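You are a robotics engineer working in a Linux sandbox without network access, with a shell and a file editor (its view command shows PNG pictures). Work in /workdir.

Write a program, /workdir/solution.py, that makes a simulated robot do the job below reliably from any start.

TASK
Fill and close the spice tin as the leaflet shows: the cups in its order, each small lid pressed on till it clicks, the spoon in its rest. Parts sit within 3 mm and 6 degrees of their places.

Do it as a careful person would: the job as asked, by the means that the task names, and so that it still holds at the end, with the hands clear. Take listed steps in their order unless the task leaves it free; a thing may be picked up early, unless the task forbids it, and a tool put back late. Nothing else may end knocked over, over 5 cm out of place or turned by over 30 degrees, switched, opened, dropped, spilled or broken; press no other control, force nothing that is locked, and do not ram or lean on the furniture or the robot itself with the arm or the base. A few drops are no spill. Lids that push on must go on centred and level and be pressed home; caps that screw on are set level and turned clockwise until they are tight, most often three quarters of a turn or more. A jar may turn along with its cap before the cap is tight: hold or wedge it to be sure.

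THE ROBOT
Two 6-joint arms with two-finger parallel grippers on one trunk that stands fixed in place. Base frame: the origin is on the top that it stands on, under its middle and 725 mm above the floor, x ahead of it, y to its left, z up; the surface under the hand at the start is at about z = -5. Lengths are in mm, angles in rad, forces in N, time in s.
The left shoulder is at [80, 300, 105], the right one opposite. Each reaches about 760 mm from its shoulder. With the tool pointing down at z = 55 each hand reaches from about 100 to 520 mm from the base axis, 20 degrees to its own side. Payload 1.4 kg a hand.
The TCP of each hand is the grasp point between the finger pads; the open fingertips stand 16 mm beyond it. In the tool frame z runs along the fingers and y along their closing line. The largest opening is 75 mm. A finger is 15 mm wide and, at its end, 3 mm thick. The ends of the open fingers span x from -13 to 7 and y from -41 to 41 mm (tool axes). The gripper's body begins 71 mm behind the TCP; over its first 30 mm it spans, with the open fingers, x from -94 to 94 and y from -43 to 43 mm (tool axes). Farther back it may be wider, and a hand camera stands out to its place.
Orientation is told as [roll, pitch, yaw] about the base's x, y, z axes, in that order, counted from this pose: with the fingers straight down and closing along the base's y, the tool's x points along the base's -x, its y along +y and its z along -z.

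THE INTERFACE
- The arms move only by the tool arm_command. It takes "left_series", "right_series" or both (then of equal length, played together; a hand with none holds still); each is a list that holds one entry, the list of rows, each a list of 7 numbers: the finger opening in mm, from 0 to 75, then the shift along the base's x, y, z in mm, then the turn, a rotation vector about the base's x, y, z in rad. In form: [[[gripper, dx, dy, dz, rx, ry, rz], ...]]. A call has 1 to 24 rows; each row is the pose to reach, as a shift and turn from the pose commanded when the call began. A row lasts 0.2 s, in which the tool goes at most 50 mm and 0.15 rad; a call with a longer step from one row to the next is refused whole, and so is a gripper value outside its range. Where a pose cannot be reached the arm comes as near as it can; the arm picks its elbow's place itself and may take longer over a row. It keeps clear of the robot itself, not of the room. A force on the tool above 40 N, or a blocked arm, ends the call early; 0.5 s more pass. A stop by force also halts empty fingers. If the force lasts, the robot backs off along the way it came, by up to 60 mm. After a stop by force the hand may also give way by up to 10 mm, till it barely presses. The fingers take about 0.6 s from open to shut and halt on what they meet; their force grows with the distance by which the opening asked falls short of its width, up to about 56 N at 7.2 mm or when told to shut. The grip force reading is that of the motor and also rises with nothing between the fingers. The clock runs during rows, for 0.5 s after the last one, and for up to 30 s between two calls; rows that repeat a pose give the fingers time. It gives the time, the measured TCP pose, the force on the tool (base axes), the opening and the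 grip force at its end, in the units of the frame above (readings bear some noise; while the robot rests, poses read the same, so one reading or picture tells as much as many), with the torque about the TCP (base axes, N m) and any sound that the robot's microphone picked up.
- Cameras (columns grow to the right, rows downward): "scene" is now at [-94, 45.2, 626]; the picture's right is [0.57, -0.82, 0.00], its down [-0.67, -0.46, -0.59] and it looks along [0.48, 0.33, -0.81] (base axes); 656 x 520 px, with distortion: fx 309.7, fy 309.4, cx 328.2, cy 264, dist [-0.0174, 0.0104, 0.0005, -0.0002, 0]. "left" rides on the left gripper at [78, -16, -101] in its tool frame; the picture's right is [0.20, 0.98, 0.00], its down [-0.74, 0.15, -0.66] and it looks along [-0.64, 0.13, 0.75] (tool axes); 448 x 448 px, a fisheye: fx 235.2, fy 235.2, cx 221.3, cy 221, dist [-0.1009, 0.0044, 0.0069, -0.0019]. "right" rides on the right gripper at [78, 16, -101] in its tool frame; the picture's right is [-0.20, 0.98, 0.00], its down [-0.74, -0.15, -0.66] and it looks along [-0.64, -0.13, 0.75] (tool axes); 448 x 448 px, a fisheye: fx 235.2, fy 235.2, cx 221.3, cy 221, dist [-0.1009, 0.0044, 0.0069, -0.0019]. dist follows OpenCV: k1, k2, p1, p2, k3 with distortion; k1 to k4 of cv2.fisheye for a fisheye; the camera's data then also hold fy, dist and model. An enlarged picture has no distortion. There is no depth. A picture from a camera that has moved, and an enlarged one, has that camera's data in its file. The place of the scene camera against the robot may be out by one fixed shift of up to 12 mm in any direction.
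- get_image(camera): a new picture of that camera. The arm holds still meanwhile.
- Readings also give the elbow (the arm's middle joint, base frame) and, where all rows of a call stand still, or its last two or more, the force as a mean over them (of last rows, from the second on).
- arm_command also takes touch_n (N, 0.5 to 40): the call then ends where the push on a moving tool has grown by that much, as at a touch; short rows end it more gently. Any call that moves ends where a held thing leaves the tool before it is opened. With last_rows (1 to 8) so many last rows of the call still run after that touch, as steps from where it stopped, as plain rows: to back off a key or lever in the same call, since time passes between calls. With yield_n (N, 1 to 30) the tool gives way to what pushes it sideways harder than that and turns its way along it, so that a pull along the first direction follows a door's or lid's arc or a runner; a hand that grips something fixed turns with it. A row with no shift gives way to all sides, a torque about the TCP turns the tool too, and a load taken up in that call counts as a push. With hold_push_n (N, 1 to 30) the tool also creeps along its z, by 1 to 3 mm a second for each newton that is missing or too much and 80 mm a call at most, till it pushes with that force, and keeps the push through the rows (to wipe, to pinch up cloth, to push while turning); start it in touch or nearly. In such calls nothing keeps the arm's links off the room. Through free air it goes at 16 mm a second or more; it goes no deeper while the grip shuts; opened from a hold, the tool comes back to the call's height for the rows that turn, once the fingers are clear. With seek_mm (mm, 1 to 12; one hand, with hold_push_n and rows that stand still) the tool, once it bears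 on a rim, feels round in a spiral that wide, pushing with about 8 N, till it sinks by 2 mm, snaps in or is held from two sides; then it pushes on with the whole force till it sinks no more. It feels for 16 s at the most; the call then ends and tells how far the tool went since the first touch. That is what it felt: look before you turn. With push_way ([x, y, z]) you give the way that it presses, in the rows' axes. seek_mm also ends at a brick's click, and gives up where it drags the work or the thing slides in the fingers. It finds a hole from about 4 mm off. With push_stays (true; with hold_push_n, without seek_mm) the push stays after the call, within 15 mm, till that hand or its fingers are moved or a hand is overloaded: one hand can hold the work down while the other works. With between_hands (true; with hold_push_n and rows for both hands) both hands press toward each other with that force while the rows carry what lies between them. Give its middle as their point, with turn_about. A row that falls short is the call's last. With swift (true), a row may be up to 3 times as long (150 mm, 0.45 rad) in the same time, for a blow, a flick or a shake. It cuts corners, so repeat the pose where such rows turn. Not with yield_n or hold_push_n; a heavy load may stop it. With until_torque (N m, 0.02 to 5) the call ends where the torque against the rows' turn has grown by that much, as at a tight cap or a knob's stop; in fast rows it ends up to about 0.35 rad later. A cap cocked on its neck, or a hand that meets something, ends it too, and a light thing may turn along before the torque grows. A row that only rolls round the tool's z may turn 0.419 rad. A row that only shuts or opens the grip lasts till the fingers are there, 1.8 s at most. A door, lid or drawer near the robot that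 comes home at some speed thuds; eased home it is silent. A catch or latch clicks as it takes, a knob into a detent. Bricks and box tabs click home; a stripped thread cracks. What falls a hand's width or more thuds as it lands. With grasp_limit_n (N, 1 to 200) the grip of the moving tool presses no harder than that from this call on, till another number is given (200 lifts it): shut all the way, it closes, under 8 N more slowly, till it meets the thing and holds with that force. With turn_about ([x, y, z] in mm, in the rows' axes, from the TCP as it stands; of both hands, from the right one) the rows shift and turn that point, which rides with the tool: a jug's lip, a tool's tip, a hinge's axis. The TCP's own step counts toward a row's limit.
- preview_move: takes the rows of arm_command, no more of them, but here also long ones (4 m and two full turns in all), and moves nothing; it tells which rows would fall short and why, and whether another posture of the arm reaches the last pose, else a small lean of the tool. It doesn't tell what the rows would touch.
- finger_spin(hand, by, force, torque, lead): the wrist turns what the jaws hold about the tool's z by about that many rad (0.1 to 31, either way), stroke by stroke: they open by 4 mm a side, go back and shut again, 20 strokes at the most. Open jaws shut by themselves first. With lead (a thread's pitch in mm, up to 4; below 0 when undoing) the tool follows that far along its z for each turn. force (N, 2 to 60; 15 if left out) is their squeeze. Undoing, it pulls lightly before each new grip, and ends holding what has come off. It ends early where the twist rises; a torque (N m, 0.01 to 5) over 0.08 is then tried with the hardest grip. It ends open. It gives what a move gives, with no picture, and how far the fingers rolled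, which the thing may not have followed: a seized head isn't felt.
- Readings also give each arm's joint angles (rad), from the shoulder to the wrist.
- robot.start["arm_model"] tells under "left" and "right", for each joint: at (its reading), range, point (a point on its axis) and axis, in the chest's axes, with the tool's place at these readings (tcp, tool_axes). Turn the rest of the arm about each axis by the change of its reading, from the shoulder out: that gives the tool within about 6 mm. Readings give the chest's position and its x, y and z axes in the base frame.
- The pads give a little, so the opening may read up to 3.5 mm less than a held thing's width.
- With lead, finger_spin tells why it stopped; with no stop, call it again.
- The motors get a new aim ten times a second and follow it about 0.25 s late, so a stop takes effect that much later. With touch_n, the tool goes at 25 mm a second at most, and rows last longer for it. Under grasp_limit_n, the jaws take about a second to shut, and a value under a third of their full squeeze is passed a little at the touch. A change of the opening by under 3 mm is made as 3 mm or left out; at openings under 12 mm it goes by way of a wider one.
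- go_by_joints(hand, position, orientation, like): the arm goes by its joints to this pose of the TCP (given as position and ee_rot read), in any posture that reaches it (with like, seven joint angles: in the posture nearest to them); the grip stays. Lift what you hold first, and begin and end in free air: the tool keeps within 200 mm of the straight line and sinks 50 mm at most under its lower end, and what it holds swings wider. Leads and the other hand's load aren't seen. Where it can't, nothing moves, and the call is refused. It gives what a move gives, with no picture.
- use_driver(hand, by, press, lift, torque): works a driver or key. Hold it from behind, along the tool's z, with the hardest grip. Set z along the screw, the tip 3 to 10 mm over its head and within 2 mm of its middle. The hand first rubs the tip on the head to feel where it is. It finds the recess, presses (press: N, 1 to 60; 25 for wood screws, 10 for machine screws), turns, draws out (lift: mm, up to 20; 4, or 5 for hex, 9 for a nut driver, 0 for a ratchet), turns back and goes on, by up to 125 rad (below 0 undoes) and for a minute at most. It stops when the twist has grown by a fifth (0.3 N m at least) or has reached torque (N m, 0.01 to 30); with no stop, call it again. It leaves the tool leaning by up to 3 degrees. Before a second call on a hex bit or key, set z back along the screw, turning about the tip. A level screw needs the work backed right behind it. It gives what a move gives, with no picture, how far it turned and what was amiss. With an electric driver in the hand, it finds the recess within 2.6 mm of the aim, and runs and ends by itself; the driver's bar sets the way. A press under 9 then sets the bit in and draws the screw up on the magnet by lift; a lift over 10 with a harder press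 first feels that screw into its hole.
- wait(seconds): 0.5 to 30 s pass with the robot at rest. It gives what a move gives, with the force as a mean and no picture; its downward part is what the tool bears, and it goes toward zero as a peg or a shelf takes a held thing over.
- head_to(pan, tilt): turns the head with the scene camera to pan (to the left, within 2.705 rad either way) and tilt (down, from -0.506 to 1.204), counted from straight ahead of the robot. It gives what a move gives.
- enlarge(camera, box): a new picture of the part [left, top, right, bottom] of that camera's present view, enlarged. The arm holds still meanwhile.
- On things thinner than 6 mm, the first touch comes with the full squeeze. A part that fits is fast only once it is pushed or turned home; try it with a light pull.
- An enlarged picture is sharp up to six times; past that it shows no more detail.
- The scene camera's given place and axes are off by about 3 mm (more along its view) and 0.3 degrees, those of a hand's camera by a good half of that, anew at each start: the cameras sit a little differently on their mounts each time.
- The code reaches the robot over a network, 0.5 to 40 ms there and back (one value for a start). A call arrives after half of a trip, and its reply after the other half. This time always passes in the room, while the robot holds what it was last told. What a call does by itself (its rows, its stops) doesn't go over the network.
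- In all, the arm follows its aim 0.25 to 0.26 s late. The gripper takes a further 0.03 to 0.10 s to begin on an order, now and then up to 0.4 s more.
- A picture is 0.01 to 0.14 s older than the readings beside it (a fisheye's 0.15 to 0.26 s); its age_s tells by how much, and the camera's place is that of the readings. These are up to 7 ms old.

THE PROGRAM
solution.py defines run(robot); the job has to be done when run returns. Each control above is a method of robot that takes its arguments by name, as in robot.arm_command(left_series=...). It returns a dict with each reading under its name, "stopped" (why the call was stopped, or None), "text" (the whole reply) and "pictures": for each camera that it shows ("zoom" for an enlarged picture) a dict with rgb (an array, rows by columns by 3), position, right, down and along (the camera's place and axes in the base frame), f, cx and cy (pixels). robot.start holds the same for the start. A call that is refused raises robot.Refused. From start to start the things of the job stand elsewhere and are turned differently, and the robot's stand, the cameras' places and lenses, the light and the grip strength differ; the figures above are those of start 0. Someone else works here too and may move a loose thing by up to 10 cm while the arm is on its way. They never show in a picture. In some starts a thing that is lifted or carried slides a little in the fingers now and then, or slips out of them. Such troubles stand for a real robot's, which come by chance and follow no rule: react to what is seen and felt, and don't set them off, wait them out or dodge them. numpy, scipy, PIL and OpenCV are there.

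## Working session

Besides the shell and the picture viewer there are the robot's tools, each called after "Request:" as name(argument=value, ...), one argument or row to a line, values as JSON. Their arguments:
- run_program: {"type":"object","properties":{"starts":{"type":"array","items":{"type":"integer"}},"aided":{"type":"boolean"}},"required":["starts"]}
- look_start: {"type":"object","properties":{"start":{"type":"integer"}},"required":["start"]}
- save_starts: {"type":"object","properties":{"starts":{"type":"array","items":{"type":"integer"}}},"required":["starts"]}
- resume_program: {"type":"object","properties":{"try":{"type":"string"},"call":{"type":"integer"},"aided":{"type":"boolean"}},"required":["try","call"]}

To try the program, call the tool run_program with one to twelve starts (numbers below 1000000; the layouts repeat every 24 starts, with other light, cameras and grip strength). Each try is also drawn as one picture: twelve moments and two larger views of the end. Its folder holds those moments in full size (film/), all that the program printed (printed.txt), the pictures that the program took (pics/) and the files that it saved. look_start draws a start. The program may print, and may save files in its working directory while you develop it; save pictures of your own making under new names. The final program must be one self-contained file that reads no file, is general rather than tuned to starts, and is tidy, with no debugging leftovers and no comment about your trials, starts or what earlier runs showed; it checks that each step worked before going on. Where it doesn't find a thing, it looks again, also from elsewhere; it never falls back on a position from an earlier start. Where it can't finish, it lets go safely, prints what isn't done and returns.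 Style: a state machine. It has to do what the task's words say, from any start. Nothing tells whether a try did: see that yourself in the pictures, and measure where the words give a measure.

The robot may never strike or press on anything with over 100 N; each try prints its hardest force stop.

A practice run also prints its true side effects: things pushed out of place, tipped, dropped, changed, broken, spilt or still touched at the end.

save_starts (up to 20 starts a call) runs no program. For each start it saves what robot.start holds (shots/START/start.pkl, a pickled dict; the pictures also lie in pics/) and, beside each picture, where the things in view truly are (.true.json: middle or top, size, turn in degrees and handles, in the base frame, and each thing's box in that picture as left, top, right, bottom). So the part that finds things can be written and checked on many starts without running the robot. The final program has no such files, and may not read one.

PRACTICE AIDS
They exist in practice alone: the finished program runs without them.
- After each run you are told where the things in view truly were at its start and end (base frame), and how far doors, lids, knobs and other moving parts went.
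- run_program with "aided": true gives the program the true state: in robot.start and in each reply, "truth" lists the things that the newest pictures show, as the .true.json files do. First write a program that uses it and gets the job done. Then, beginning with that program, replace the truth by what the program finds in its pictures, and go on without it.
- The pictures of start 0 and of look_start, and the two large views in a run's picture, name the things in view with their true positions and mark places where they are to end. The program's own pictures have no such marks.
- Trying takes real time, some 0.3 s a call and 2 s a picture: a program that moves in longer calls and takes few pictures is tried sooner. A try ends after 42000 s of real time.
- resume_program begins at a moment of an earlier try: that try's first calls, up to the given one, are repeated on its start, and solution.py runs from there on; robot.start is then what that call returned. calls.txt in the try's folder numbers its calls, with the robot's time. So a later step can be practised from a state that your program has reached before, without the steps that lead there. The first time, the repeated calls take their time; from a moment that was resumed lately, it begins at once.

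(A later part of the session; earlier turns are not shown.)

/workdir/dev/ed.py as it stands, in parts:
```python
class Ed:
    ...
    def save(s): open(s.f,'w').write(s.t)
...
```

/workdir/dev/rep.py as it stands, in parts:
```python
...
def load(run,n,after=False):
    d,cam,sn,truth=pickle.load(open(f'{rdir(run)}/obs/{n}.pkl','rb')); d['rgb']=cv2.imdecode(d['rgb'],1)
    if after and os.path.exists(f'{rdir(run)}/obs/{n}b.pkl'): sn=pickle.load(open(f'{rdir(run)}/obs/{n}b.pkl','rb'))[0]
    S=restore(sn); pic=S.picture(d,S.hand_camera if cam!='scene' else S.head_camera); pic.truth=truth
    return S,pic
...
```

Request:
run_program(
  starts=[180,181,182,183,184,185,186,187,188,189,190,191],
)

```text
start 180: the program ran to its end; ended at 614 s after 478 calls; force stops 0; side effects: none; picture: runs/036_start180/film.png
truly, at the start (base frame, mm): round spice tin middle [274.0, 369.0, 33.0], turned -95.0 degrees; salt cup middle [209.0, 697.0, 18.0], turned -95.0 degrees; turmeric cup middle [202.0, 613.0, 18.0], turned -95.0 degrees; chilli cup middle [216.0, 780.0, 18.0], turned -95.0 degrees; mustard cup middle [194.0, 529.0, 18.0], turned -95.0 degrees; fennel cup middle [295.0, 689.0, 18.0], turned -95.0 degrees; cumin cup middle [280.0, 522.0, 18.0], turned -95.0 degrees; rock salt cup middle [287.0, 606.0, 18.0], turned -95.0 degrees; big tin lid middle [354.0, 61.0, 18.0], turned -95.0 degrees; spice spoon middle [319.0, 771.0, 7.0], turned -5.0 degrees; small cup lid middle [164.0, 228.0, 12.0], turned -95.0 degrees; small cup lid middle [234.0, 222.0, 12.0], turned -95.0 degrees; small cup lid middle [157.0, 144.0, 12.0], turned -95.0 degrees; small cup lid middle [227.0, 138.0, 12.0], turned -95.0 degrees; small cup lid middle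 [149.0, 61.0, 12.0], turned -95.0 degrees; small cup lid middle [219.0, 54.0, 12.0], turned -95.0 degrees
truly, at the end (base frame, mm): round spice tin middle [274.0, 369.0, 33.0], turned -95.0 degrees; mustard cup middle [278.0, 429.0, 22.0], turned -46.0 degrees; fennel cup middle [226.0, 402.0, 22.0], turned 169.0 degrees; cumin cup middle [220.0, 343.0, 22.0], turned -141.0 degrees; rock salt cup middle [269.0, 310.0, 22.0], turned -141.0 degrees; big tin lid middle [274.0, 370.0, 76.0], turned -95.0 degrees; spice spoon middle [223.0, 375.0, 75.0], turned -95.0 degrees; small cup lid middle [275.0, 369.0, 45.0], turned -6.0 degrees; small cup lid middle [328.0, 394.0, 45.0], turned -31.0 degrees; orange t-shirt middle [281.0, -212.0, 24.0], its own corners (two of the hem, then the upper outer ends) [[202.0, -209.0, -6.0], [275.0, -207.0, -6.0], [321.0, -315.0, -7.0], [234.0, -130.0, -7.0]], the middle of its top edge [363.0, -242.0, -3.0], 21% lying open; green work board middle [309.0, 366.0, -3.0], turned -95.0 degrees; napkin middle [163.0, 989.0, -7.0], its own corners [[43.0, 1137.0, -7.0], [15.0, 879.0, -7.0], [276.0, 847.0, -7.0], [304.0, 1105.0, -6.0]], 100% lying open
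The tin is filled and closed.

start 181: the program ran to its end; ended at 655 s after 547 calls; force stops 0; side effects: none; picture: runs/036_start181/film.png
truly, at the start (base frame, mm): round spice tin middle [311.0, 412.0, 35.0], turned -90.0 degrees; salt cup middle [219.0, 734.0, 20.0], turned -90.0 degrees; turmeric cup middle [219.0, 650.0, 20.0], turned -90.0 degrees; chilli cup middle [219.0, 818.0, 20.0], turned -90.0 degrees; mustard cup middle [218.0, 566.0, 20.0], turned -90.0 degrees; fennel cup middle [305.0, 733.0, 20.0], turned -90.0 degrees; cumin cup middle [304.0, 565.0, 20.0], turned -90.0 degrees; rock salt cup middle [305.0, 649.0, 20.0], turned -90.0 degrees; big tin lid middle [416.0, 112.0, 19.0], turned -90.0 degrees; spice spoon middle [322.0, 817.0, 8.0], turned 0.0 degrees; small cup lid middle [213.0, 263.0, 13.0], turned -90.0 degrees; small cup lid middle [283.0, 262.0, 13.0], turned -90.0 degrees; small cup lid middle [213.0, 179.0, 13.0], turned -90.0 degrees; small cup lid middle [283.0, 178.0, 13.0], turned -90.0 degrees; small cup lid middle [212.0, 95.0, 13.0], turned -90.0 degrees; small cup lid middle [282.0, 94.0, 13.0], turned -90.0 degrees
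truly, at the end (base frame, mm): round spice tin middle [373.0, 416.0, 35.0], turned -90.0 degrees; mustard cup middle [373.0, 475.0, 24.0], turned -60.0 degrees; fennel cup middle [322.0, 446.0, 24.0], turned -180.0 degrees; cumin cup middle [321.0, 385.0, 24.0], turned -164.0 degrees; rock salt cup middle [373.0, 357.0, 24.0], turned 40.0 degrees; big tin lid middle [374.0, 416.0, 77.0], turned -90.0 degrees; spice spoon middle [323.0, 416.0, 76.0], turned -90.0 degrees; small cup lid middle [373.0, 475.0, 47.0], turned -105.0 degrees; small cup lid middle [374.0, 416.0, 47.0], turned -61.0 degrees; small cup lid middle [425.0, 445.0, 47.0], turned -41.0 degrees; small cup lid middle [373.0, 357.0, 47.0], turned -36.0 degrees; orange t-shirt middle [386.0, -189.0, 26.0], its own corners (two of the hem, then the upper outer ends) [[307.0, -195.0, -5.0], [379.0, -185.0, -5.0], [437.0, -287.0, -5.0], [330.0, -113.0, -5.0]], the middle of its top edge [470.0, -210.0, -1.0], 21% lying open; green work board middle [346.0, 412.0, -2.0], turned -90.0 degrees; napkin middle [139.0, 992.0, -6.0], its own corners [[4.0, 1127.0, -6.0], [3.0, 866.0, -6.0], [266.0, 863.0, -6.0], [266.0, 1123.0, -4.0]], 100% lying open
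The tin is filled and closed.

start 182: the program ran to its end; ended at 643 s after 530 calls; force stops 0; side effects: none; picture: runs/036_start182/film.png
truly, at the start (base frame, mm): round spice tin middle [308.0, 328.0, 38.0], turned -100.0 degrees; salt cup middle [269.0, 659.0, 23.0], turned -100.0 degrees; turmeric cup middle [255.0, 577.0, 23.0], turned -100.0 degrees; chilli cup middle [283.0, 742.0, 23.0], turned -100.0 degrees; mustard cup middle [241.0, 494.0, 23.0], turned -100.0 degrees; fennel cup middle [354.0, 645.0, 23.0], turned -100.0 degrees; cumin cup middle [326.0, 480.0, 23.0], turned -100.0 degrees; rock salt cup middle [340.0, 562.0, 23.0], turned -100.0 degrees; big tin lid middle [364.0, 14.0, 22.0], turned -100.0 degrees; spice spoon middle [385.0, 725.0, 11.0], turned -10.0 degrees; small cup lid middle [188.0, 196.0, 16.0], turned -100.0 degrees; small cup lid middle [257.0, 184.0, 16.0], turned -100.0 degrees; small cup lid middle [174.0, 113.0, 16.0], turned -100.0 degrees; small cup lid middle [243.0, 101.0, 16.0], turned -100.0 degrees; small cup lid middle [160.0, 30.0, 16.0], turned -100.0 degrees; small cup lid middle [229.0, 18.0, 16.0], turned -100.0 degrees
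truly, at the end (base frame, mm): round spice tin middle [308.0, 328.0, 38.0], turned -100.0 degrees; salt cup middle [309.0, 327.0, 27.0], turned -166.0 degrees; turmeric cup middle [354.0, 290.0, 27.0], turned 154.0 degrees; chilli cup middle [365.0, 349.0, 27.0], turned -155.0 degrees; mustard cup middle [318.0, 387.0, 27.0], turned -51.0 degrees; fennel cup middle [261.0, 365.0, 27.0], turned 169.0 degrees; cumin cup middle [252.0, 307.0, 27.0], turned -140.0 degrees; rock salt cup middle [299.0, 269.0, 27.0], turned -131.0 degrees; big tin lid middle [308.0, 327.0, 80.0], turned -99.0 degrees; spice spoon middle [258.0, 335.0, 79.0], turned -99.0 degrees; small cup lid middle [309.0, 327.0, 50.0], turned -21.0 degrees; small cup lid middle [365.0, 349.0, 50.0], turned -31.0 degrees; orange t-shirt middle [272.0, -260.0, 29.0], its own corners (two of the hem, then the upper outer ends) [[193.0, -251.0, -2.0], [266.0, -255.0, -2.0], [304.0, -366.0, -2.0], [231.0, -175.0, -2.0]], the middle of its top edge [351.0, -297.0, 2.0], 21% lying open; green work board middle [342.0, 322.0, 1.0], turned -100.0 degrees; napkin middle [247.0, 946.0, -3.0], its own corners [[139.0, 1103.0, -3.0], [90.0, 848.0, -3.0], [348.0, 795.0, -3.0], [396.0, 1051.0, -1.0]], 100% lying open
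The tin is filled and closed.

start 183: the program ran to its end; ended at 604 s after 470 calls; force stops 0; side effects: none; picture: runs/036_start183/film.png
truly, at the start (base frame, mm): round spice tin middle [267.0, 358.0, 36.0], turned -90.0 degrees; salt cup middle [172.0, 679.0, 21.0], turned -90.0 degrees; turmeric cup middle [172.0, 595.0, 21.0], turned -90.0 degrees; chilli cup middle [171.0, 763.0, 21.0], turned -90.0 degrees; mustard cup middle [173.0, 511.0, 21.0], turned -90.0 degrees; fennel cup middle [258.0, 679.0, 21.0], turned -90.0 degrees; cumin cup middle [259.0, 511.0, 21.0], turned -90.0 degrees; rock salt cup middle [258.0, 595.0, 21.0], turned -90.0 degrees; big tin lid middle [376.0, 59.0, 20.0], turned -90.0 degrees; spice spoon middle [274.0, 763.0, 9.0], turned 0.0 degrees; small cup lid middle [171.0, 208.0, 14.0], turned -90.0 degrees; small cup lid middle [241.0, 208.0, 14.0], turned -90.0 degrees; small cup lid middle [172.0, 124.0, 14.0], turned -90.0 degrees; small cup lid middle [242.0, 124.0, 14.0], turned -90.0 degrees; small cup lid middle [172.0, 40.0, 14.0], turned -90.0 degrees; small cup lid middle [242.0, 40.0, 14.0], turned -90.0 degrees
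truly, at the end (base frame, mm): round spice tin middle [267.0, 358.0, 36.0], turned -90.0 degrees; fennel cup middle [215.0, 387.0, 25.0], turned -180.0 degrees; cumin cup middle [216.0, 328.0, 25.0], turned -115.0 degrees; rock salt cup middle [267.0, 299.0, 25.0], turned -95.0 degrees; big tin lid middle [268.0, 358.0, 78.0], turned -89.0 degrees; spice spoon middle [215.0, 359.0, 77.0], turned -89.0 degrees; small cup lid middle [267.0, 358.0, 47.0], turned -11.0 degrees; small cup lid middle [319.0, 388.0, 47.0], turned -26.0 degrees; orange t-shirt middle [327.0, -237.0, 27.0], its own corners (two of the hem, then the upper outer ends) [[248.0, -242.0, -4.0], [320.0, -233.0, -4.0], [377.0, -335.0, -4.0], [272.0, -161.0, -4.0]], the middle of its top edge [411.0, -259.0, 0.0], 21% lying open; green work board middle [302.0, 358.0, -1.0], turned -90.0 degrees; napkin middle [87.0, 945.0, -5.0], its own corners [[-47.0, 1081.0, -5.0], [-49.0, 821.0, -5.0], [214.0, 815.0, -5.0], [215.0, 1075.0, -4.0]], 100% lying open
The tin is filled and closed.

start 184: the program ran to its end; ended at 640 s after 544 calls; force stops 0; side effects: none; picture: runs/036_start184/film.png
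truly, at the start (base frame, mm): round spice tin middle [277.0, 299.0, 32.0], turned -94.0 degrees; salt cup middle [207.0, 626.0, 17.0], turned -94.0 degrees; turmeric cup middle [201.0, 542.0, 17.0], turned -94.0 degrees; chilli cup middle [213.0, 710.0, 17.0], turned -94.0 degrees; mustard cup middle [195.0, 459.0, 17.0], turned -94.0 degrees; fennel cup middle [293.0, 620.0, 17.0], turned -94.0 degrees; cumin cup middle [281.0, 452.0, 17.0], turned -94.0 degrees; rock salt cup middle [287.0, 536.0, 17.0], turned -94.0 degrees; big tin lid middle [362.0, -8.0, 16.0], turned -94.0 degrees; spice spoon middle [316.0, 702.0, 5.0], turned -4.0 degrees; small cup lid middle [169.0, 157.0, 10.0], turned -94.0 degrees; small cup lid middle [239.0, 152.0, 10.0], turned -94.0 degrees; small cup lid middle [163.0, 73.0, 10.0], turned -94.0 degrees; small cup lid middle [233.0, 68.0, 10.0], turned -94.0 degrees; small cup lid middle [157.0, -11.0, 10.0], turned -94.0 degrees; small cup lid middle [227.0, -16.0, 10.0], turned -94.0 degrees
truly, at the end (base frame, mm): round spice tin middle [349.0, 262.0, 32.0], turned -95.0 degrees; turmeric cup middle [398.0, 226.0, 21.0], turned 156.0 degrees; mustard cup middle [354.0, 322.0, 21.0], turned -81.0 degrees; fennel cup middle [300.0, 297.0, 21.0], turned 176.0 degrees; cumin cup middle [295.0, 238.0, 21.0], turned -125.0 degrees; rock salt cup middle [344.0, 202.0, 21.0], turned 111.0 degrees; big tin lid middle [350.0, 262.0, 74.0], turned -95.0 degrees; spice spoon middle [298.0, 267.0, 73.0], turned -95.0 degrees; small cup lid middle [350.0, 263.0, 43.0], turned -60.0 degrees; small cup lid middle [404.0, 288.0, 43.0], turned -25.0 degrees; orange t-shirt middle [290.0, -299.0, 23.0], its own corners (two of the hem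, then the upper outer ends) [[211.0, -298.0, -8.0], [283.0, -294.0, -8.0], [332.0, -401.0, -8.0], [241.0, -218.0, -8.0]], the middle of its top edge [372.0, -327.0, -4.0], 21% lying open; napkin middle [144.0, 899.0, -9.0], its own corners [[21.0, 1045.0, -9.0], [-2.0, 785.0, -9.0], [260.0, 759.0, -9.0], [282.0, 1018.0, -8.0]], 100% lying open; green work board middle [312.0, 297.0, -5.0], turned -94.0 degrees
The tin is filled and closed.

start 185: the program ran to its end; ended at 627 s after 484 calls; force stops 0; side effects: none; picture: runs/036_start185/film.png
truly, at the start (base frame, mm): round spice tin middle [306.0, 336.0, 33.0], turned -102.0 degrees; salt cup middle [281.0, 669.0, 18.0], turned -102.0 degrees; turmeric cup middle [264.0, 586.0, 18.0], turned -102.0 degrees; chilli cup middle [298.0, 751.0, 18.0], turned -102.0 degrees; mustard cup middle [246.0, 504.0, 18.0], turned -102.0 degrees; fennel cup middle [365.0, 651.0, 18.0], turned -102.0 degrees; cumin cup middle [331.0, 487.0, 18.0], turned -102.0 degrees; rock salt cup middle [348.0, 569.0, 18.0], turned -102.0 degrees; big tin lid middle [350.0, 20.0, 17.0], turned -102.0 degrees; spice spoon middle [399.0, 730.0, 6.0], turned -12.0 degrees; small cup lid middle [181.0, 208.0, 11.0], turned -102.0 degrees; small cup lid middle [249.0, 194.0, 11.0], turned -102.0 degrees; small cup lid middle [164.0, 126.0, 11.0], turned -102.0 degrees; small cup lid middle [232.0, 112.0, 11.0], turned -102.0 degrees; small cup lid middle [147.0, 44.0, 11.0], turned -102.0 degrees; small cup lid middle [215.0, 30.0, 11.0], turned -102.0 degrees
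truly, at the end (base frame, mm): round spice tin middle [306.0, 335.0, 33.0], turned -102.0 degrees; salt cup middle [306.0, 336.0, 22.0], turned -163.0 degrees; turmeric cup middle [352.0, 296.0, 22.0], turned 149.0 degrees; chilli cup middle [363.0, 354.0, 22.0], turned -161.0 degrees; mustard cup middle [318.0, 395.0, 22.0], turned -52.0 degrees; fennel cup middle [261.0, 375.0, 22.0], turned 169.0 degrees; rock salt cup middle [294.0, 277.0, 22.0], turned -161.0 degrees; big tin lid middle [307.0, 337.0, 75.0], turned -101.0 degrees; spice spoon middle [256.0, 348.0, 74.0], turned -101.0 degrees; small cup lid middle [318.0, 395.0, 44.0], turned -118.0 degrees; small cup lid middle [306.0, 336.0, 44.0], turned -81.0 degrees; orange t-shirt middle [240.0, -259.0, 23.0], its own corners (two of the hem, then the upper outer ends) [[162.0, -248.0, -7.0], [234.0, -254.0, -7.0], [268.0, -365.0, -7.0], [202.0, -173.0, -7.0]], the middle of its top edge [318.0, -298.0, -4.0], 21% lying open; green work board middle [341.0, 328.0, -4.0], turned -102.0 degrees; napkin middle [254.0, 947.0, -8.0], its own corners [[151.0, 1108.0, -8.0], [94.0, 854.0, -8.0], [351.0, 794.0, -8.0], [407.0, 1048.0, -7.0]], 100% lying open
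The tin is filled and closed.

start 186: the program ran to its end; ended at 611 s after 481 calls; force stops 0; side effects: none; picture: runs/036_start186/film.png
truly, at the start (base frame, mm): round spice tin middle [307.0, 374.0, 38.0], turned -98.0 degrees; salt cup middle [261.0, 705.0, 23.0], turned -98.0 degrees; turmeric cup middle [249.0, 622.0, 23.0], turned -98.0 degrees; chilli cup middle [273.0, 789.0, 23.0], turned -98.0 degrees; mustard cup middle [237.0, 539.0, 23.0], turned -98.0 degrees; fennel cup middle [346.0, 693.0, 23.0], turned -98.0 degrees; cumin cup middle [322.0, 527.0, 23.0], turned -98.0 degrees; rock salt cup middle [334.0, 610.0, 23.0], turned -98.0 degrees; big tin lid middle [369.0, 62.0, 22.0], turned -98.0 degrees; spice spoon middle [375.0, 774.0, 11.0], turned -8.0 degrees; small cup lid middle [189.0, 240.0, 16.0], turned -98.0 degrees; small cup lid middle [258.0, 230.0, 16.0], turned -98.0 degrees; small cup lid middle [177.0, 157.0, 16.0], turned -98.0 degrees; small cup lid middle [246.0, 147.0, 16.0], turned -98.0 degrees; small cup lid middle [165.0, 74.0, 16.0], turned -98.0 degrees; small cup lid middle [234.0, 64.0, 16.0], turned -98.0 degrees
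truly, at the end (base frame, mm): round spice tin middle [307.0, 374.0, 38.0], turned -98.0 degrees; turmeric cup middle [353.0, 337.0, 27.0], turned 152.0 degrees; mustard cup middle [315.0, 434.0, 27.0], turned -49.0 degrees; fennel cup middle [260.0, 411.0, 27.0], turned 167.0 degrees; cumin cup middle [252.0, 352.0, 27.0], turned -144.0 degrees; rock salt cup middle [298.0, 315.0, 27.0], turned 22.0 degrees; big tin lid middle [307.0, 375.0, 80.0], turned -98.0 degrees; spice spoon middle [254.0, 382.0, 79.0], turned -98.0 degrees; small cup lid middle [306.0, 374.0, 49.0], turned -74.0 degrees; small cup lid middle [363.0, 396.0, 49.0], turned -37.0 degrees; small cup lid middle [298.0, 315.0, 49.0], turned -46.0 degrees; orange t-shirt middle [281.0, -226.0, 29.0], its own corners (two of the hem, then the upper outer ends) [[202.0, -220.0, -2.0], [274.0, -221.0, -2.0], [315.0, -331.0, -2.0], [238.0, -143.0, -2.0]], the middle of its top edge [361.0, -261.0, 2.0], 21% lying open; green work board middle [341.0, 369.0, 1.0], turned -98.0 degrees; napkin middle [222.0, 979.0, -3.0], its own corners [[109.0, 1133.0, -3.0], [68.0, 876.0, -3.0], [327.0, 831.0, -3.0], [368.0, 1088.0, -2.0]], 100% lying open
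The tin is filled and closed.

start 187: the program ran to its end; ended at 611 s after 488 calls; force stops 0; side effects: none; picture: runs/036_start187/film.png
truly, at the start (base frame, mm): round spice tin middle [323.0, 268.0, 31.0], turned -98.0 degrees; salt cup middle [278.0, 599.0, 16.0], turned -98.0 degrees; turmeric cup middle [266.0, 516.0, 16.0], turned -98.0 degrees; mustard cup middle [254.0, 433.0, 16.0], turned -98.0 degrees; fennel cup middle [363.0, 586.0, 16.0], turned -98.0 degrees; cumin cup middle [339.0, 420.0, 16.0], turned -98.0 degrees; rock salt cup middle [351.0, 503.0, 16.0], turned -98.0 degrees; big tin lid middle [385.0, -45.0, 16.0], turned -98.0 degrees; spice spoon middle [392.0, 667.0, 5.0], turned -8.0 degrees; small cup lid middle [205.0, 134.0, 10.0], turned -98.0 degrees; small cup lid middle [275.0, 123.0, 10.0], turned -98.0 degrees; small cup lid middle [193.0, 51.0, 10.0], turned -98.0 degrees; small cup lid middle [262.0, 40.0, 10.0], turned -98.0 degrees; small cup lid middle [181.0, -32.0, 10.0], turned -98.0 degrees; small cup lid middle [250.0, -43.0, 10.0], turned -98.0 degrees; small cup lid middle [168.0, -116.0, 10.0], turned -98.0 degrees
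truly, at the end (base frame, mm): round spice tin middle [323.0, 268.0, 31.0], turned -98.0 degrees; salt cup middle [324.0, 268.0, 20.0], turned -179.0 degrees; turmeric cup middle [371.0, 232.0, 20.0], turned 162.0 degrees; mustard cup middle [331.0, 327.0, 20.0], turned -54.0 degrees; fennel cup middle [276.0, 304.0, 20.0], turned -179.0 degrees; cumin cup middle [268.0, 245.0, 20.0], turned -128.0 degrees; rock salt cup middle [315.0, 208.0, 20.0], turned -89.0 degrees; big tin lid middle [324.0, 268.0, 74.0], turned -97.0 degrees; spice spoon middle [272.0, 274.0, 73.0], turned -97.0 degrees; small cup lid middle [331.0, 327.0, 43.0], turned -53.0 degrees; small cup lid middle [324.0, 268.0, 43.0], turned -34.0 degrees; orange t-shirt middle [295.0, -310.0, 22.0], its own corners (two of the hem, then the upper outer ends) [[217.0, -303.0, -8.0], [289.0, -305.0, -8.0], [330.0, -415.0, -9.0], [253.0, -226.0, -9.0]], the middle of its top edge [375.0, -345.0, -5.0], 21% lying open; napkin middle [241.0, 895.0, -9.0], its own corners [[129.0, 1050.0, -9.0], [87.0, 793.0, -9.0], [346.0, 747.0, -9.0], [388.0, 1004.0, -8.0]], 100% lying open; green work board middle [358.0, 263.0, -5.0], turned -98.0 degrees
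The tin is filled and closed.

start 188: the program ran to its end; ended at 647 s after 516 calls; force stops 0; side effects: none; picture: runs/036_start188/film.png
truly, at the start (base frame, mm): round spice tin middle [313.0, 345.0, 33.0], turned -101.0 degrees; salt cup middle [283.0, 678.0, 18.0], turned -101.0 degrees; turmeric cup middle [267.0, 595.0, 18.0], turned -101.0 degrees; chilli cup middle [299.0, 760.0, 18.0], turned -101.0 degrees; mustard cup middle [251.0, 513.0, 18.0], turned -101.0 degrees; fennel cup middle [368.0, 661.0, 18.0], turned -101.0 degrees; cumin cup middle [336.0, 496.0, 18.0], turned -101.0 degrees; rock salt cup middle [352.0, 579.0, 18.0], turned -101.0 degrees; big tin lid middle [361.0, 30.0, 17.0], turned -101.0 degrees; spice spoon middle [400.0, 740.0, 6.0], turned -11.0 degrees; small cup lid middle [190.0, 216.0, 11.0], turned -101.0 degrees; small cup lid middle [258.0, 203.0, 11.0], turned -101.0 degrees; small cup lid middle [173.0, 134.0, 11.0], turned -101.0 degrees; small cup lid middle [242.0, 120.0, 11.0], turned -101.0 degrees; small cup lid middle [157.0, 51.0, 11.0], turned -101.0 degrees; small cup lid middle [226.0, 38.0, 11.0], turned -101.0 degrees
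truly, at the end (base frame, mm): round spice tin middle [313.0, 345.0, 33.0], turned -101.0 degrees; salt cup middle [314.0, 345.0, 22.0], turned -162.0 degrees; turmeric cup middle [358.0, 305.0, 22.0], turned 150.0 degrees; chilli cup middle [371.0, 364.0, 22.0], turned -157.0 degrees; mustard cup middle [326.0, 404.0, 22.0], turned -54.0 degrees; fennel cup middle [269.0, 384.0, 22.0], turned 168.0 degrees; cumin cup middle [257.0, 326.0, 22.0], turned -150.0 degrees; rock salt cup middle [302.0, 285.0, 22.0], turned -133.0 degrees; big tin lid middle [314.0, 344.0, 75.0], turned -101.0 degrees; spice spoon middle [263.0, 354.0, 74.0], turned -101.0 degrees; small cup lid middle [314.0, 345.0, 45.0], turned -18.0 degrees; small cup lid middle [371.0, 364.0, 45.0], turned -41.0 degrees; orange t-shirt middle [270.0, -248.0, 24.0], its own corners (two of the hem, then the upper outer ends) [[192.0, -239.0, -7.0], [264.0, -243.0, -7.0], [301.0, -354.0, -7.0], [230.0, -163.0, -7.0]], the middle of its top edge [348.0, -285.0, -3.0], 21% lying open; green work board middle [348.0, 338.0, -4.0], turned -101.0 degrees; napkin middle [255.0, 958.0, -8.0], its own corners [[148.0, 1116.0, -8.0], [98.0, 861.0, -8.0], [355.0, 807.0, -8.0], [405.0, 1062.0, -6.0]], 100% lying open
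ALIGN, salt cup: a move ended early: stopped in row 3 (left hand): the held thing left the tool; the commanded pose is now the measured one
CARRY, lid of the turmeric cup: a move ended early: stopped in row 4 (left hand): the held thing left the tool; the commanded pose is now the measured one
CARRY, lid of the turmeric cup: a move ended early: stopped in row 7 (left hand): the held thing left the tool; the commanded pose is now the measured one
The tin is filled and closed.

start 189: the program ran to its end; ended at 645 s after 493 calls; force stops 0; side effects: none; picture: runs/036_start189/film.png
truly, at the start (base frame, mm): round spice tin middle [322.0, 334.0, 31.0], turned -101.0 degrees; salt cup middle [295.0, 667.0, 16.0], turned -101.0 degrees; turmeric cup middle [278.0, 585.0, 16.0], turned -101.0 degrees; chilli cup middle [311.0, 749.0, 16.0], turned -101.0 degrees; mustard cup middle [261.0, 502.0, 16.0], turned -101.0 degrees; fennel cup middle [379.0, 650.0, 16.0], turned -101.0 degrees; cumin cup middle [346.0, 485.0, 16.0], turned -101.0 degrees; rock salt cup middle [362.0, 568.0, 16.0], turned -101.0 degrees; big tin lid middle [368.0, 19.0, 16.0], turned -101.0 degrees; spice spoon middle [412.0, 729.0, 5.0], turned -11.0 degrees; small cup lid middle [198.0, 206.0, 10.0], turned -101.0 degrees; small cup lid middle [266.0, 192.0, 10.0], turned -101.0 degrees; small cup lid middle [181.0, 124.0, 10.0], turned -101.0 degrees; small cup lid middle [250.0, 110.0, 10.0], turned -101.0 degrees; small cup lid middle [165.0, 41.0, 10.0], turned -101.0 degrees; small cup lid middle [233.0, 28.0, 10.0], turned -101.0 degrees
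truly, at the end (base frame, mm): round spice tin middle [322.0, 334.0, 31.0], turned -101.0 degrees; salt cup middle [323.0, 334.0, 20.0], turned -166.0 degrees; turmeric cup middle [367.0, 294.0, 20.0], turned 151.0 degrees; chilli cup middle [379.0, 353.0, 20.0], turned -161.0 degrees; mustard cup middle [334.0, 393.0, 20.0], turned -52.0 degrees; fennel cup middle [278.0, 373.0, 20.0], turned 177.0 degrees; cumin cup middle [267.0, 315.0, 20.0], turned -144.0 degrees; rock salt cup middle [310.0, 276.0, 20.0], turned -156.0 degrees; big tin lid middle [323.0, 334.0, 74.0], turned -101.0 degrees; spice spoon middle [272.0, 344.0, 73.0], turned -101.0 degrees; small cup lid middle [334.0, 393.0, 43.0], turned -101.0 degrees; small cup lid middle [323.0, 334.0, 43.0], turned -22.0 degrees; small cup lid middle [367.0, 294.0, 43.0], turned -81.0 degrees; small cup lid middle [379.0, 353.0, 43.0], turned -37.0 degrees; orange t-shirt middle [260.0, -261.0, 22.0], its own corners (two of the hem, then the upper outer ends) [[181.0, -250.0, -8.0], [254.0, -256.0, -8.0], [289.0, -367.0, -9.0], [221.0, -175.0, -9.0]], the middle of its top edge [337.0, -300.0, -5.0], 21% lying open; green work board middle [357.0, 327.0, -5.0], turned -101.0 degrees
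CARRY, cumin cup: a move ended early: stopped in row 5 (left hand): the held thing left the tool; the commanded pose is now the measured one
The tin is filled and closed.

start 190: the program ran to its end; ended at 643 s after 543 calls; force stops 0; side effects: none; picture: runs/036_start190/film.png
truly, at the start (base frame, mm): round spice tin middle [255.0, 390.0, 37.0], turned -92.0 degrees; salt cup middle [170.0, 714.0, 22.0], turned -92.0 degrees; turmeric cup middle [168.0, 630.0, 22.0], turned -92.0 degrees; chilli cup middle [172.0, 798.0, 22.0], turned -92.0 degrees; mustard cup middle [166.0, 546.0, 22.0], turned -92.0 degrees; fennel cup middle [256.0, 711.0, 22.0], turned -92.0 degrees; cumin cup middle [252.0, 543.0, 22.0], turned -92.0 degrees; rock salt cup middle [254.0, 627.0, 22.0], turned -92.0 degrees; big tin lid middle [353.0, 87.0, 21.0], turned -92.0 degrees; spice spoon middle [275.0, 795.0, 10.0], turned -2.0 degrees; small cup lid middle [154.0, 243.0, 15.0], turned -92.0 degrees; small cup lid middle [223.0, 241.0, 15.0], turned -92.0 degrees; small cup lid middle [151.0, 159.0, 15.0], turned -92.0 degrees; small cup lid middle [221.0, 157.0, 15.0], turned -92.0 degrees; small cup lid middle [149.0, 75.0, 15.0], turned -92.0 degrees; small cup lid middle [219.0, 73.0, 15.0], turned -92.0 degrees
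truly, at the end (base frame, mm): round spice tin middle [255.0, 390.0, 37.0], turned -92.0 degrees; cumin cup middle [203.0, 362.0, 26.0], turned -98.0 degrees; rock salt cup middle [252.0, 331.0, 26.0], turned -119.0 degrees; big tin lid middle [255.0, 391.0, 79.0], turned -91.0 degrees; spice spoon middle [204.0, 393.0, 78.0], turned -91.0 degrees; small cup lid middle [255.0, 391.0, 48.0], turned 6.0 degrees; small cup lid middle [307.0, 419.0, 48.0], turned -23.0 degrees; orange t-shirt middle [295.0, -207.0, 27.0], its own corners (two of the hem, then the upper outer ends) [[215.0, -209.0, -3.0], [288.0, -202.0, -3.0], [341.0, -306.0, -3.0], [242.0, -128.0, -3.0]], the middle of its top edge [378.0, -231.0, 1.0], 21% lying open; green work board middle [290.0, 389.0, 0.0], turned -92.0 degrees; napkin middle [95.0, 983.0, -4.0], its own corners [[-35.0, 1123.0, -4.0], [-46.0, 863.0, -4.0], [217.0, 849.0, -4.0], [227.0, 1109.0, -3.0]], 100% lying open
The tin is filled and closed.

start 191: the program ran to its end; ended at 638 s after 517 calls; force stops 0; side effects: none; picture: runs/036_start191/film.png
truly, at the start (base frame, mm): round spice tin middle [261.0, 377.0, 34.0], turned -93.0 degrees; salt cup middle [184.0, 702.0, 19.0], turned -93.0 degrees; turmeric cup middle [180.0, 618.0, 19.0], turned -93.0 degrees; chilli cup middle [188.0, 786.0, 19.0], turned -93.0 degrees; mustard cup middle [176.0, 535.0, 19.0], turned -93.0 degrees; fennel cup middle [270.0, 698.0, 19.0], turned -93.0 degrees; cumin cup middle [262.0, 530.0, 19.0], turned -93.0 degrees; rock salt cup middle [266.0, 614.0, 19.0], turned -93.0 degrees; big tin lid middle [353.0, 72.0, 19.0], turned -93.0 degrees; spice spoon middle [291.0, 781.0, 8.0], turned -3.0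 degrees; small cup lid middle [157.0, 232.0, 13.0], turned -93.0 degrees; small cup lid middle [227.0, 229.0, 13.0], turned -93.0 degrees; small cup lid middle [153.0, 148.0, 13.0], turned -93.0 degrees; small cup lid middle [223.0, 145.0, 13.0], turned -93.0 degrees; small cup lid middle [149.0, 64.0, 13.0], turned -93.0 degrees; small cup lid middle [219.0, 61.0, 13.0], turned -93.0 degrees
truly, at the end (base frame, mm): round spice tin middle [261.0, 377.0, 34.0], turned -93.0 degrees; fennel cup middle [210.0, 409.0, 23.0], turned 172.0 degrees; cumin cup middle [208.0, 350.0, 23.0], turned -143.0 degrees; rock salt cup middle [259.0, 318.0, 23.0], turned -153.0 degrees; big tin lid middle [262.0, 378.0, 77.0], turned -92.0 degrees; spice spoon middle [210.0, 381.0, 76.0], turned -92.0 degrees; small cup lid middle [262.0, 378.0, 46.0], turned -9.0 degrees; orange t-shirt middle [288.0, -221.0, 25.0], its own corners (two of the hem, then the upper outer ends) [[209.0, -221.0, -5.0], [281.0, -216.0, -6.0], [332.0, -321.0, -6.0], [237.0, -141.0, -6.0]], the middle of its top edge [371.0, -247.0, -2.0], 21% lying open; green work board middle [296.0, 375.0, -2.0], turned -93.0 degrees; napkin middle [115.0, 974.0, -6.0], its own corners [[-12.0, 1116.0, -6.0], [-28.0, 857.0, -6.0], [234.0, 837.0, -6.0], [250.0, 1096.0, -5.0]], 100% lying open
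The tin is filled and closed.
```

View /workdir/runs/036_start181/film.png

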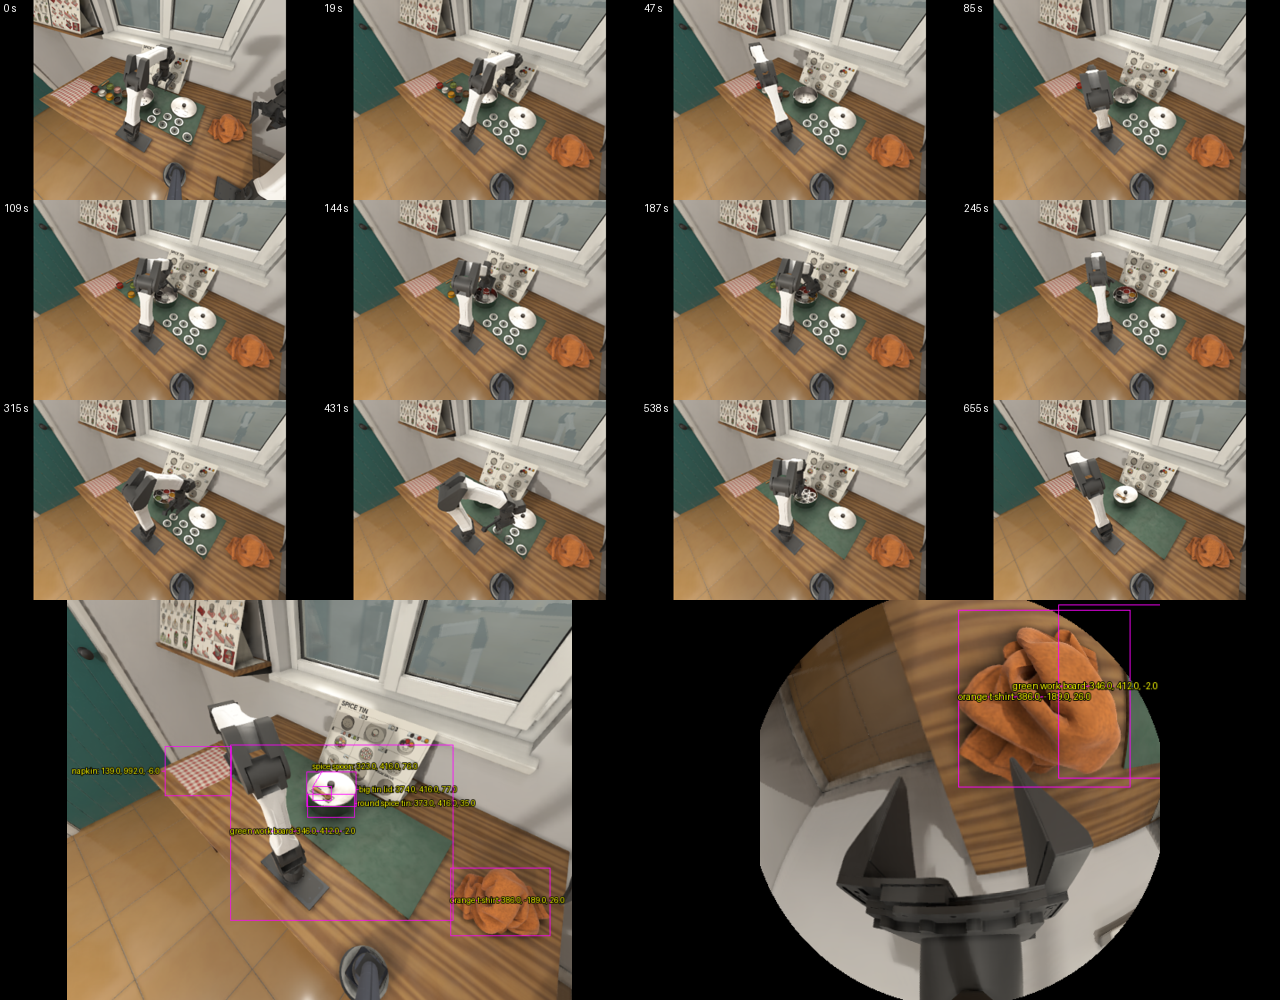

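View /workdir/runs/036_start184/film.png

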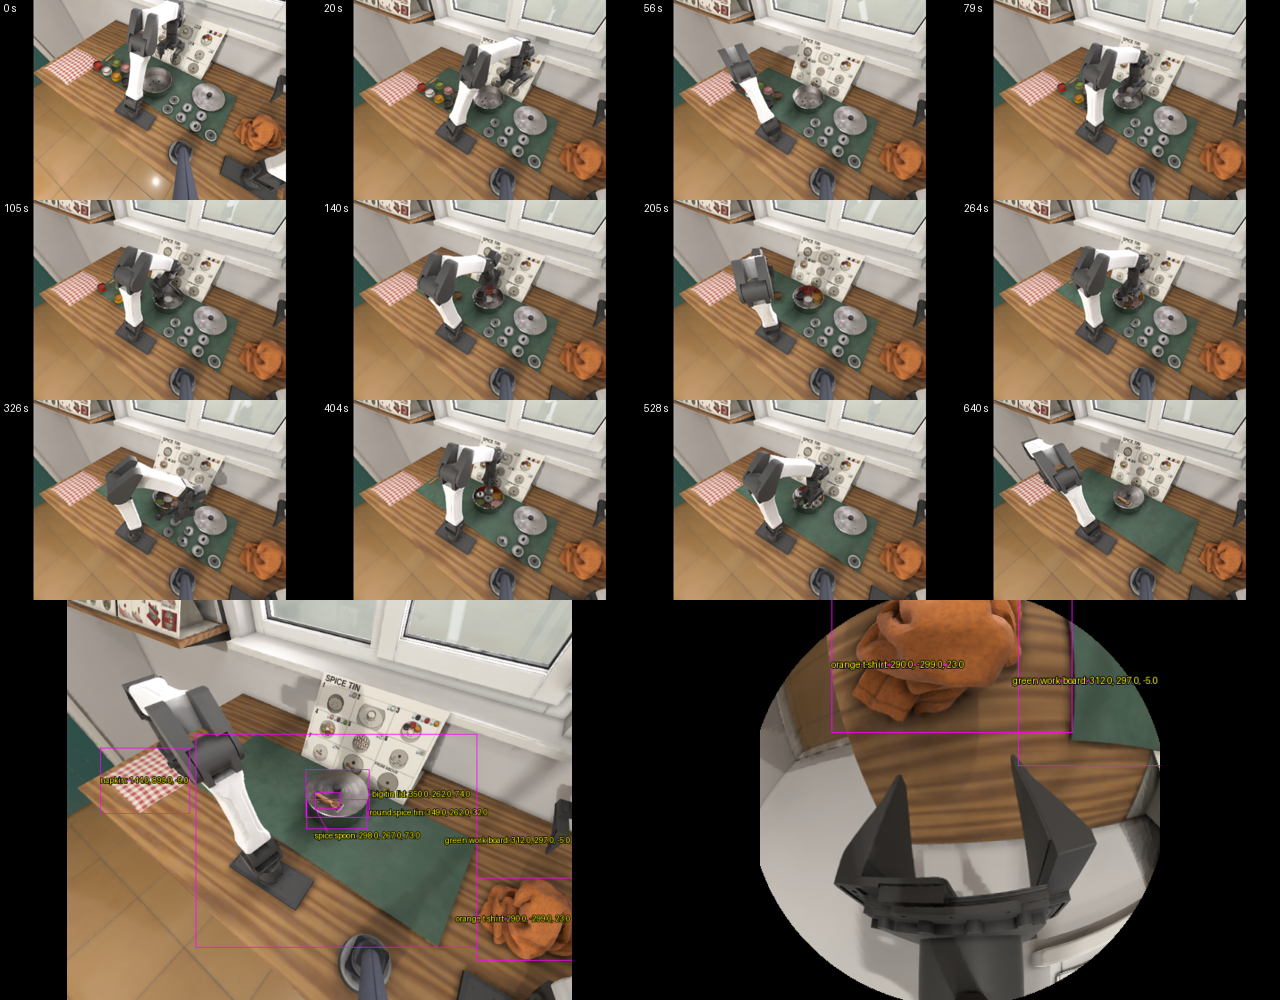

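```bash
cd /workdir && ls runs/036_start181 runs/036_start181/film && ls runs/036_start181/pics | wc -l && head -c 1500 runs/036_start181/calls.txt
```

```text
runs/036_start181:
calls.txt
film
film.png
pics
printed.txt
solution.py

runs/036_start181/film:
00_0s.png
01_19s.png
02_47s.png
03_85s.png
04_109s.png
05_144s.png
06_187s.png
07_245s.png
08_315s.png
09_431s.png
10_538s.png
11_655s.png
506
1 1.9 s head_to
2 1.9 s get_image
3 6.3 s arm_command
4 6.4 s enlarge
5 8.5 s enlarge
6 10.1 s enlarge
7 11.3 s enlarge
8 11.8 s enlarge
9 12.4 s enlarge
10 12.8 s enlarge
11 13.4 s enlarge
12 13.8 s enlarge
13 17.7 s arm_command
14 17.7 s enlarge
15 18.8 s enlarge
16 19.3 s enlarge
17 19.8 s enlarge
18 20.3 s enlarge
19 20.8 s enlarge
20 22.1 s enlarge
21 26.6 s arm_command
22 26.6 s enlarge
23 30.2 s arm_command
24 30.2 s enlarge
25 34.5 s arm_command
26 34.5 s enlarge
27 37.2 s arm_command
28 37.3 s enlarge
29 40.0 s arm_command
30 40.0 s enlarge
31 43.1 s arm_command
32 43.1 s enlarge
33 47.1 s arm_command
34 47.1 s enlarge
35 51.0 s arm_command
36 51.0 s enlarge
37 52.6 s arm_command
38 52.7 s enlarge
39 53.9 s arm_command
40 53.9 s enlarge
41 56.5 s arm_command
42 58.0 s arm_command
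43 58.0 s enlarge
44 62.3 s arm_command
45 62.4 s enlarge
46 64.4 s arm_command
47 64.4 s enlarge
48 65.8 s arm_command
49 65.8 s enlarge
50 67.7 s arm_command
51 67.7 s enlarge
52 68.9 s arm_command
53 68.9 s enlarge
54 70.1 s arm_command
55 70.1 s enlarge
56 71.4 s arm_command
57 71.4 s enlarge
58 72.6 s arm_command
59 72.6 s enlarge
60 74.2 s arm_command
61 74.2 s enlarge
62 76.3 s arm_command
63 78.6 s arm_command
64 78.7 s enlarge
65 85.5 s arm_command
66 85.5 s enlarge
67 87.2 s arm_command
68 87.2 s enlarge
69 88.4 s arm_command
70 88.4 s enlarge
71 89.7 s arm_command
72 89.7 s enlarge
73 92.4 s arm_command
74 93.9 s arm_command
75 93.9 s enlarge
76 97.4 s arm_command
77 97.4 s enlarg
```

```bash
cd /workdir && python3 - <<'E'
from PIL import Image, ImageDraw
import glob,os
rows=[]
for s in (181,184):
    fs=sorted(glob.glob(f'runs/036_start{s}/film/*.png'))[1:5]
    ims=[]
    for f in fs:
        im=Image.open(f).convert('RGB')
        w,h=im.size
        c=im.crop((int(w*.25),int(h*.18),int(w*.8),int(h*.72))).resize((400,311))
        ImageDraw.Draw(c).text((4,4),f'{s} '+os.path.basename(f),fill=(255,255,0))
        ims.append(c)
    rows.append(ims)
o=Image.new('RGB',(1600,622))
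for j,r in enumerate(rows):
    for i,c in enumerate(r): o.paste(c,(i*400,j*311))
o.save('/tmp/mv.png')
E
ls runs/036_start181/pics | head -120 | tr '\n' ' '; echo; ls runs/036_start184/pics | head -120 | tr '\n' ' '
```

```text
000_left.json 000_left.png 000_right.json 000_right.png 000_scene.json 000_scene.png 002_scene.json 002_scene.png 004_zoom.json 004_zoom.png 005_zoom.json 005_zoom.png 007_zoom.json 007_zoom.png 008_zoom.json 008_zoom.png 009_zoom.json 009_zoom.png 010_zoom.json 010_zoom.png 011_zoom.json 011_zoom.png 012_zoom.json 012_zoom.png 013_zoom.json 013_zoom.png 016_zoom.json 016_zoom.png 017_zoom.json 017_zoom.png 018_zoom.json 018_zoom.png 020_zoom.json 020_zoom.png 021_zoom.json 021_zoom.png 022_zoom.json 022_zoom.png 023_zoom.json 023_zoom.png 026_zoom.json 026_zoom.png 028_zoom.json 028_zoom.png 031_zoom.json 031_zoom.png 033_zoom.json 033_zoom.png 036_zoom.json 036_zoom.png 038_zoom.json 038_zoom.png 041_zoom.json 041_zoom.png 043_zoom.json 043_zoom.png 046_zoom.json 046_zoom.png 048_zoom.json 048_zoom.png 052_zoom.json 052_zoom.png 054_zoom.json 054_zoom.png 057_zoom.json 057_zoom.png 059_zoom.json 059_zoom.png 061_zoom.json 061_zoom.png 063_zoom.json 063_zoom.png 066_zoom.json 066_zoom.png 068_zoom.json 068_zoom.png 070_zoom.json 070_zoom.png 072_zoom.json 072_zoom.png 076_zoom.json 076_zoom.png 079_zoom.json 079_zoom.png 081_zoom.json 081_zoom.png 083_zoom.json 083_zoom.png 085_zoom.json 085_zoom.png 089_zoom.json 089_zoom.png 092_zoom.json 092_zoom.png 094_zoom.json 094_zoom.png 096_zoom.json 096_zoom.png 099_zoom.json 099_zoom.png 101_zoom.json 101_zoom.png 105_zoom.json 105_zoom.png 108_zoom.json 108_zoom.png 110_zoom.json 110_zoom.png 112_zoom.json 112_zoom.png 114_zoom.json 114_zoom.png 116_zoom.json 116_zoom.png 119_zoom.json 119_zoom.png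 121_zoom.json 121_zoom.png 124_zoom.json 124_zoom.png 
000_left.json 000_left.png 000_right.json 000_right.png 000_scene.json 000_scene.png 002_scene.json 002_scene.png 004_zoom.json 004_zoom.png 005_zoom.json 005_zoom.png 007_zoom.json 007_zoom.png 008_zoom.json 008_zoom.png 009_zoom.json 009_zoom.png 010_zoom.json 010_zoom.png 011_zoom.json 011_zoom.png 013_zoom.json 013_zoom.png 014_zoom.json 014_zoom.png 017_zoom.json 017_zoom.png 018_zoom.json 018_zoom.png 019_zoom.json 019_zoom.png 020_zoom.json 020_zoom.png 021_zoom.json 021_zoom.png 022_zoom.json 022_zoom.png 023_zoom.json 023_zoom.png 026_zoom.json 026_zoom.png 028_zoom.json 028_zoom.png 031_zoom.json 031_zoom.png 033_zoom.json 033_zoom.png 036_zoom.json 036_zoom.png 038_zoom.json 038_zoom.png 041_zoom.json 041_zoom.png 043_zoom.json 043_zoom.png 046_zoom.json 046_zoom.png 048_zoom.json 048_zoom.png 050_zoom.json 050_zoom.png 054_zoom.json 054_zoom.png 057_zoom.json 057_zoom.png 059_zoom.json 059_zoom.png 061_zoom.json 061_zoom.png 064_zoom.json 064_zoom.png 066_zoom.json 066_zoom.png 068_zoom.json 068_zoom.png 072_zoom.json 072_zoom.png 075_zoom.json 075_zoom.png 077_zoom.json 077_zoom.png 079_zoom.json 079_zoom.png 083_zoom.json 083_zoom.png 086_zoom.json 086_zoom.png 088_zoom.json 088_zoom.png 090_zoom.json 090_zoom.png 092_zoom.json 092_zoom.png 095_zoom.json 095_zoom.png 097_zoom.json 097_zoom.png 099_zoom.json 099_zoom.png 103_zoom.json 103_zoom.png 106_zoom.json 106_zoom.png 108_zoom.json 108_zoom.png 110_zoom.json 110_zoom.png 112_zoom.json 112_zoom.png 114_zoom.json 114_zoom.png 118_zoom.json 118_zoom.png 120_zoom.json 120_zoom.png 123_zoom.json 123_zoom.png 125_zoom.json 125_zoom.png 
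```

View /tmp/mv.png

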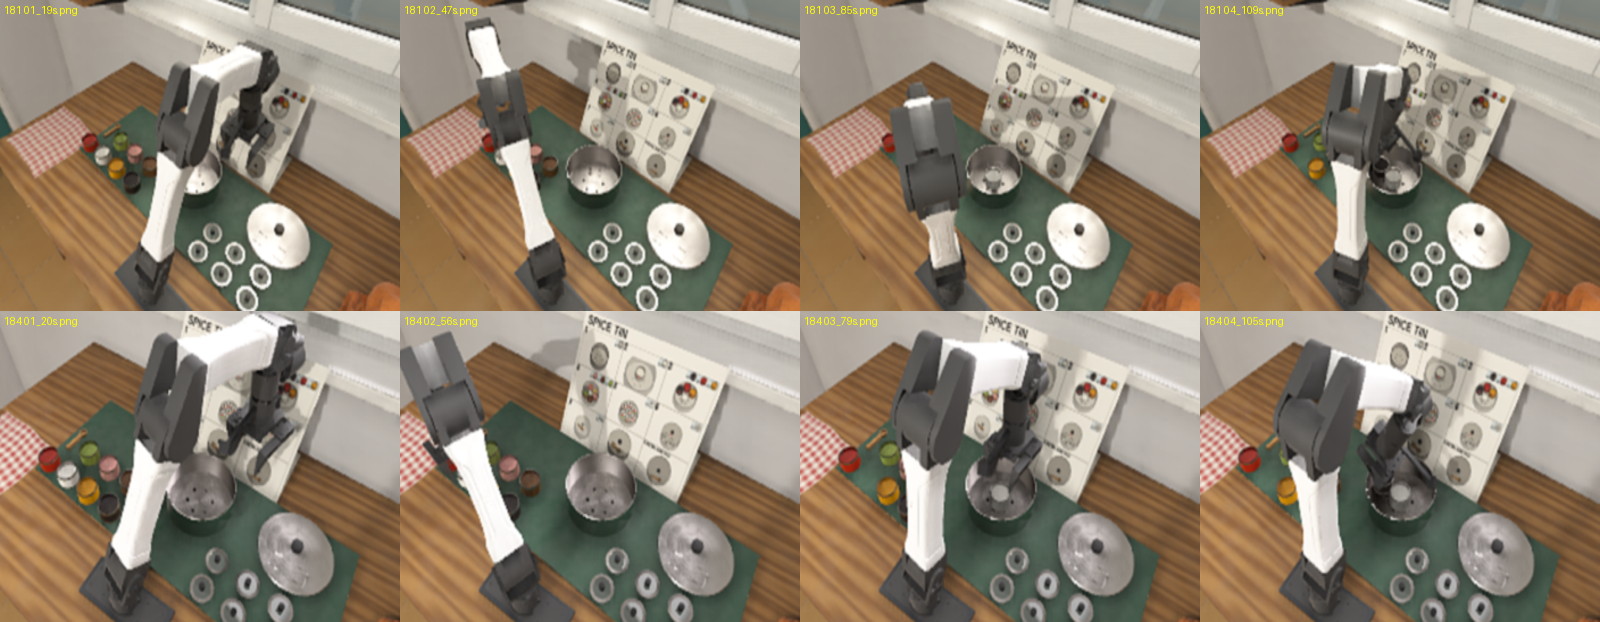

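```bash
cd /workdir && cat runs/036_start181/pics/002_scene.json; echo; grep -c head_to runs/036_start181/calls.txt runs/036_start184/calls.txt; python3 - <<'E'
from PIL import Image, ImageDraw
import glob,os,json,numpy as np
T={181:([311,412,35],[373,416,35]),184:([277,299,32],[349,262,32])}
o=Image.new('RGB',(1560,4*230))
for j,s in enumerate((181,184)):
    c=json.load(open(f'runs/036_start{s}/pics/002_scene.json'))
    fs=[f'runs/036_start{s}/pics/002_scene.png']+sorted(glob.glob(f'runs/036_start{s}/film/*.png'))[1:]
    def proj(p):
        d=np.array(p,float)-np.array(c['position'])
        z=d@np.array(c['along'])
        return np.array([c['cx']+c['f']*(d@np.array(c['right']))/z,c['cy']+c['f']*(d@np.array(c['down']))/z])
    a,b=proj(T[s][0]),proj(T[s][1]); m=(a+b)/2
    for i,f in enumerate(fs):
        im=Image.open(f).convert('RGB').resize((656,520))
        box=(int(m[0]-65),int(m[1]-62),int(m[0]+65),int(m[1]+53))
        cr=im.crop(box).resize((260,230),Image.LANCZOS)
        d=ImageDraw.Draw(cr)
        for p,col in((a,(0,255,0)),(b,(255,0,255))):
            q=(p-np.array(box[:2]))*2
            d.ellipse((q[0]-3,q[1]-3,q[0]+3,q[1]+3),fill=col)
        d.text((4,4),f'{s} '+os.path.basename(f),fill=(255,255,0))
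        o.paste(cr,((i%6)*260,(2*j+i//6)*230))
o.save('/tmp/mv2.png')
E
```

```text
{"position": [-96.1, 58.2, 634.4], "right": [0.6735, -0.7392, 0.0], "down": [-0.5521, -0.503, -0.665], "along": [0.4916, 0.4478, -0.7469], "f": 278.0, "cx": 328.2, "cy": 264.0, "fy": 277.7, "dist": [-0.0174, 0.0104, 0.0005, -0.0002, 0], "model": "radial", "age_s": 0.024}
runs/036_start181/calls.txt:1
runs/036_start184/calls.txt:1
```

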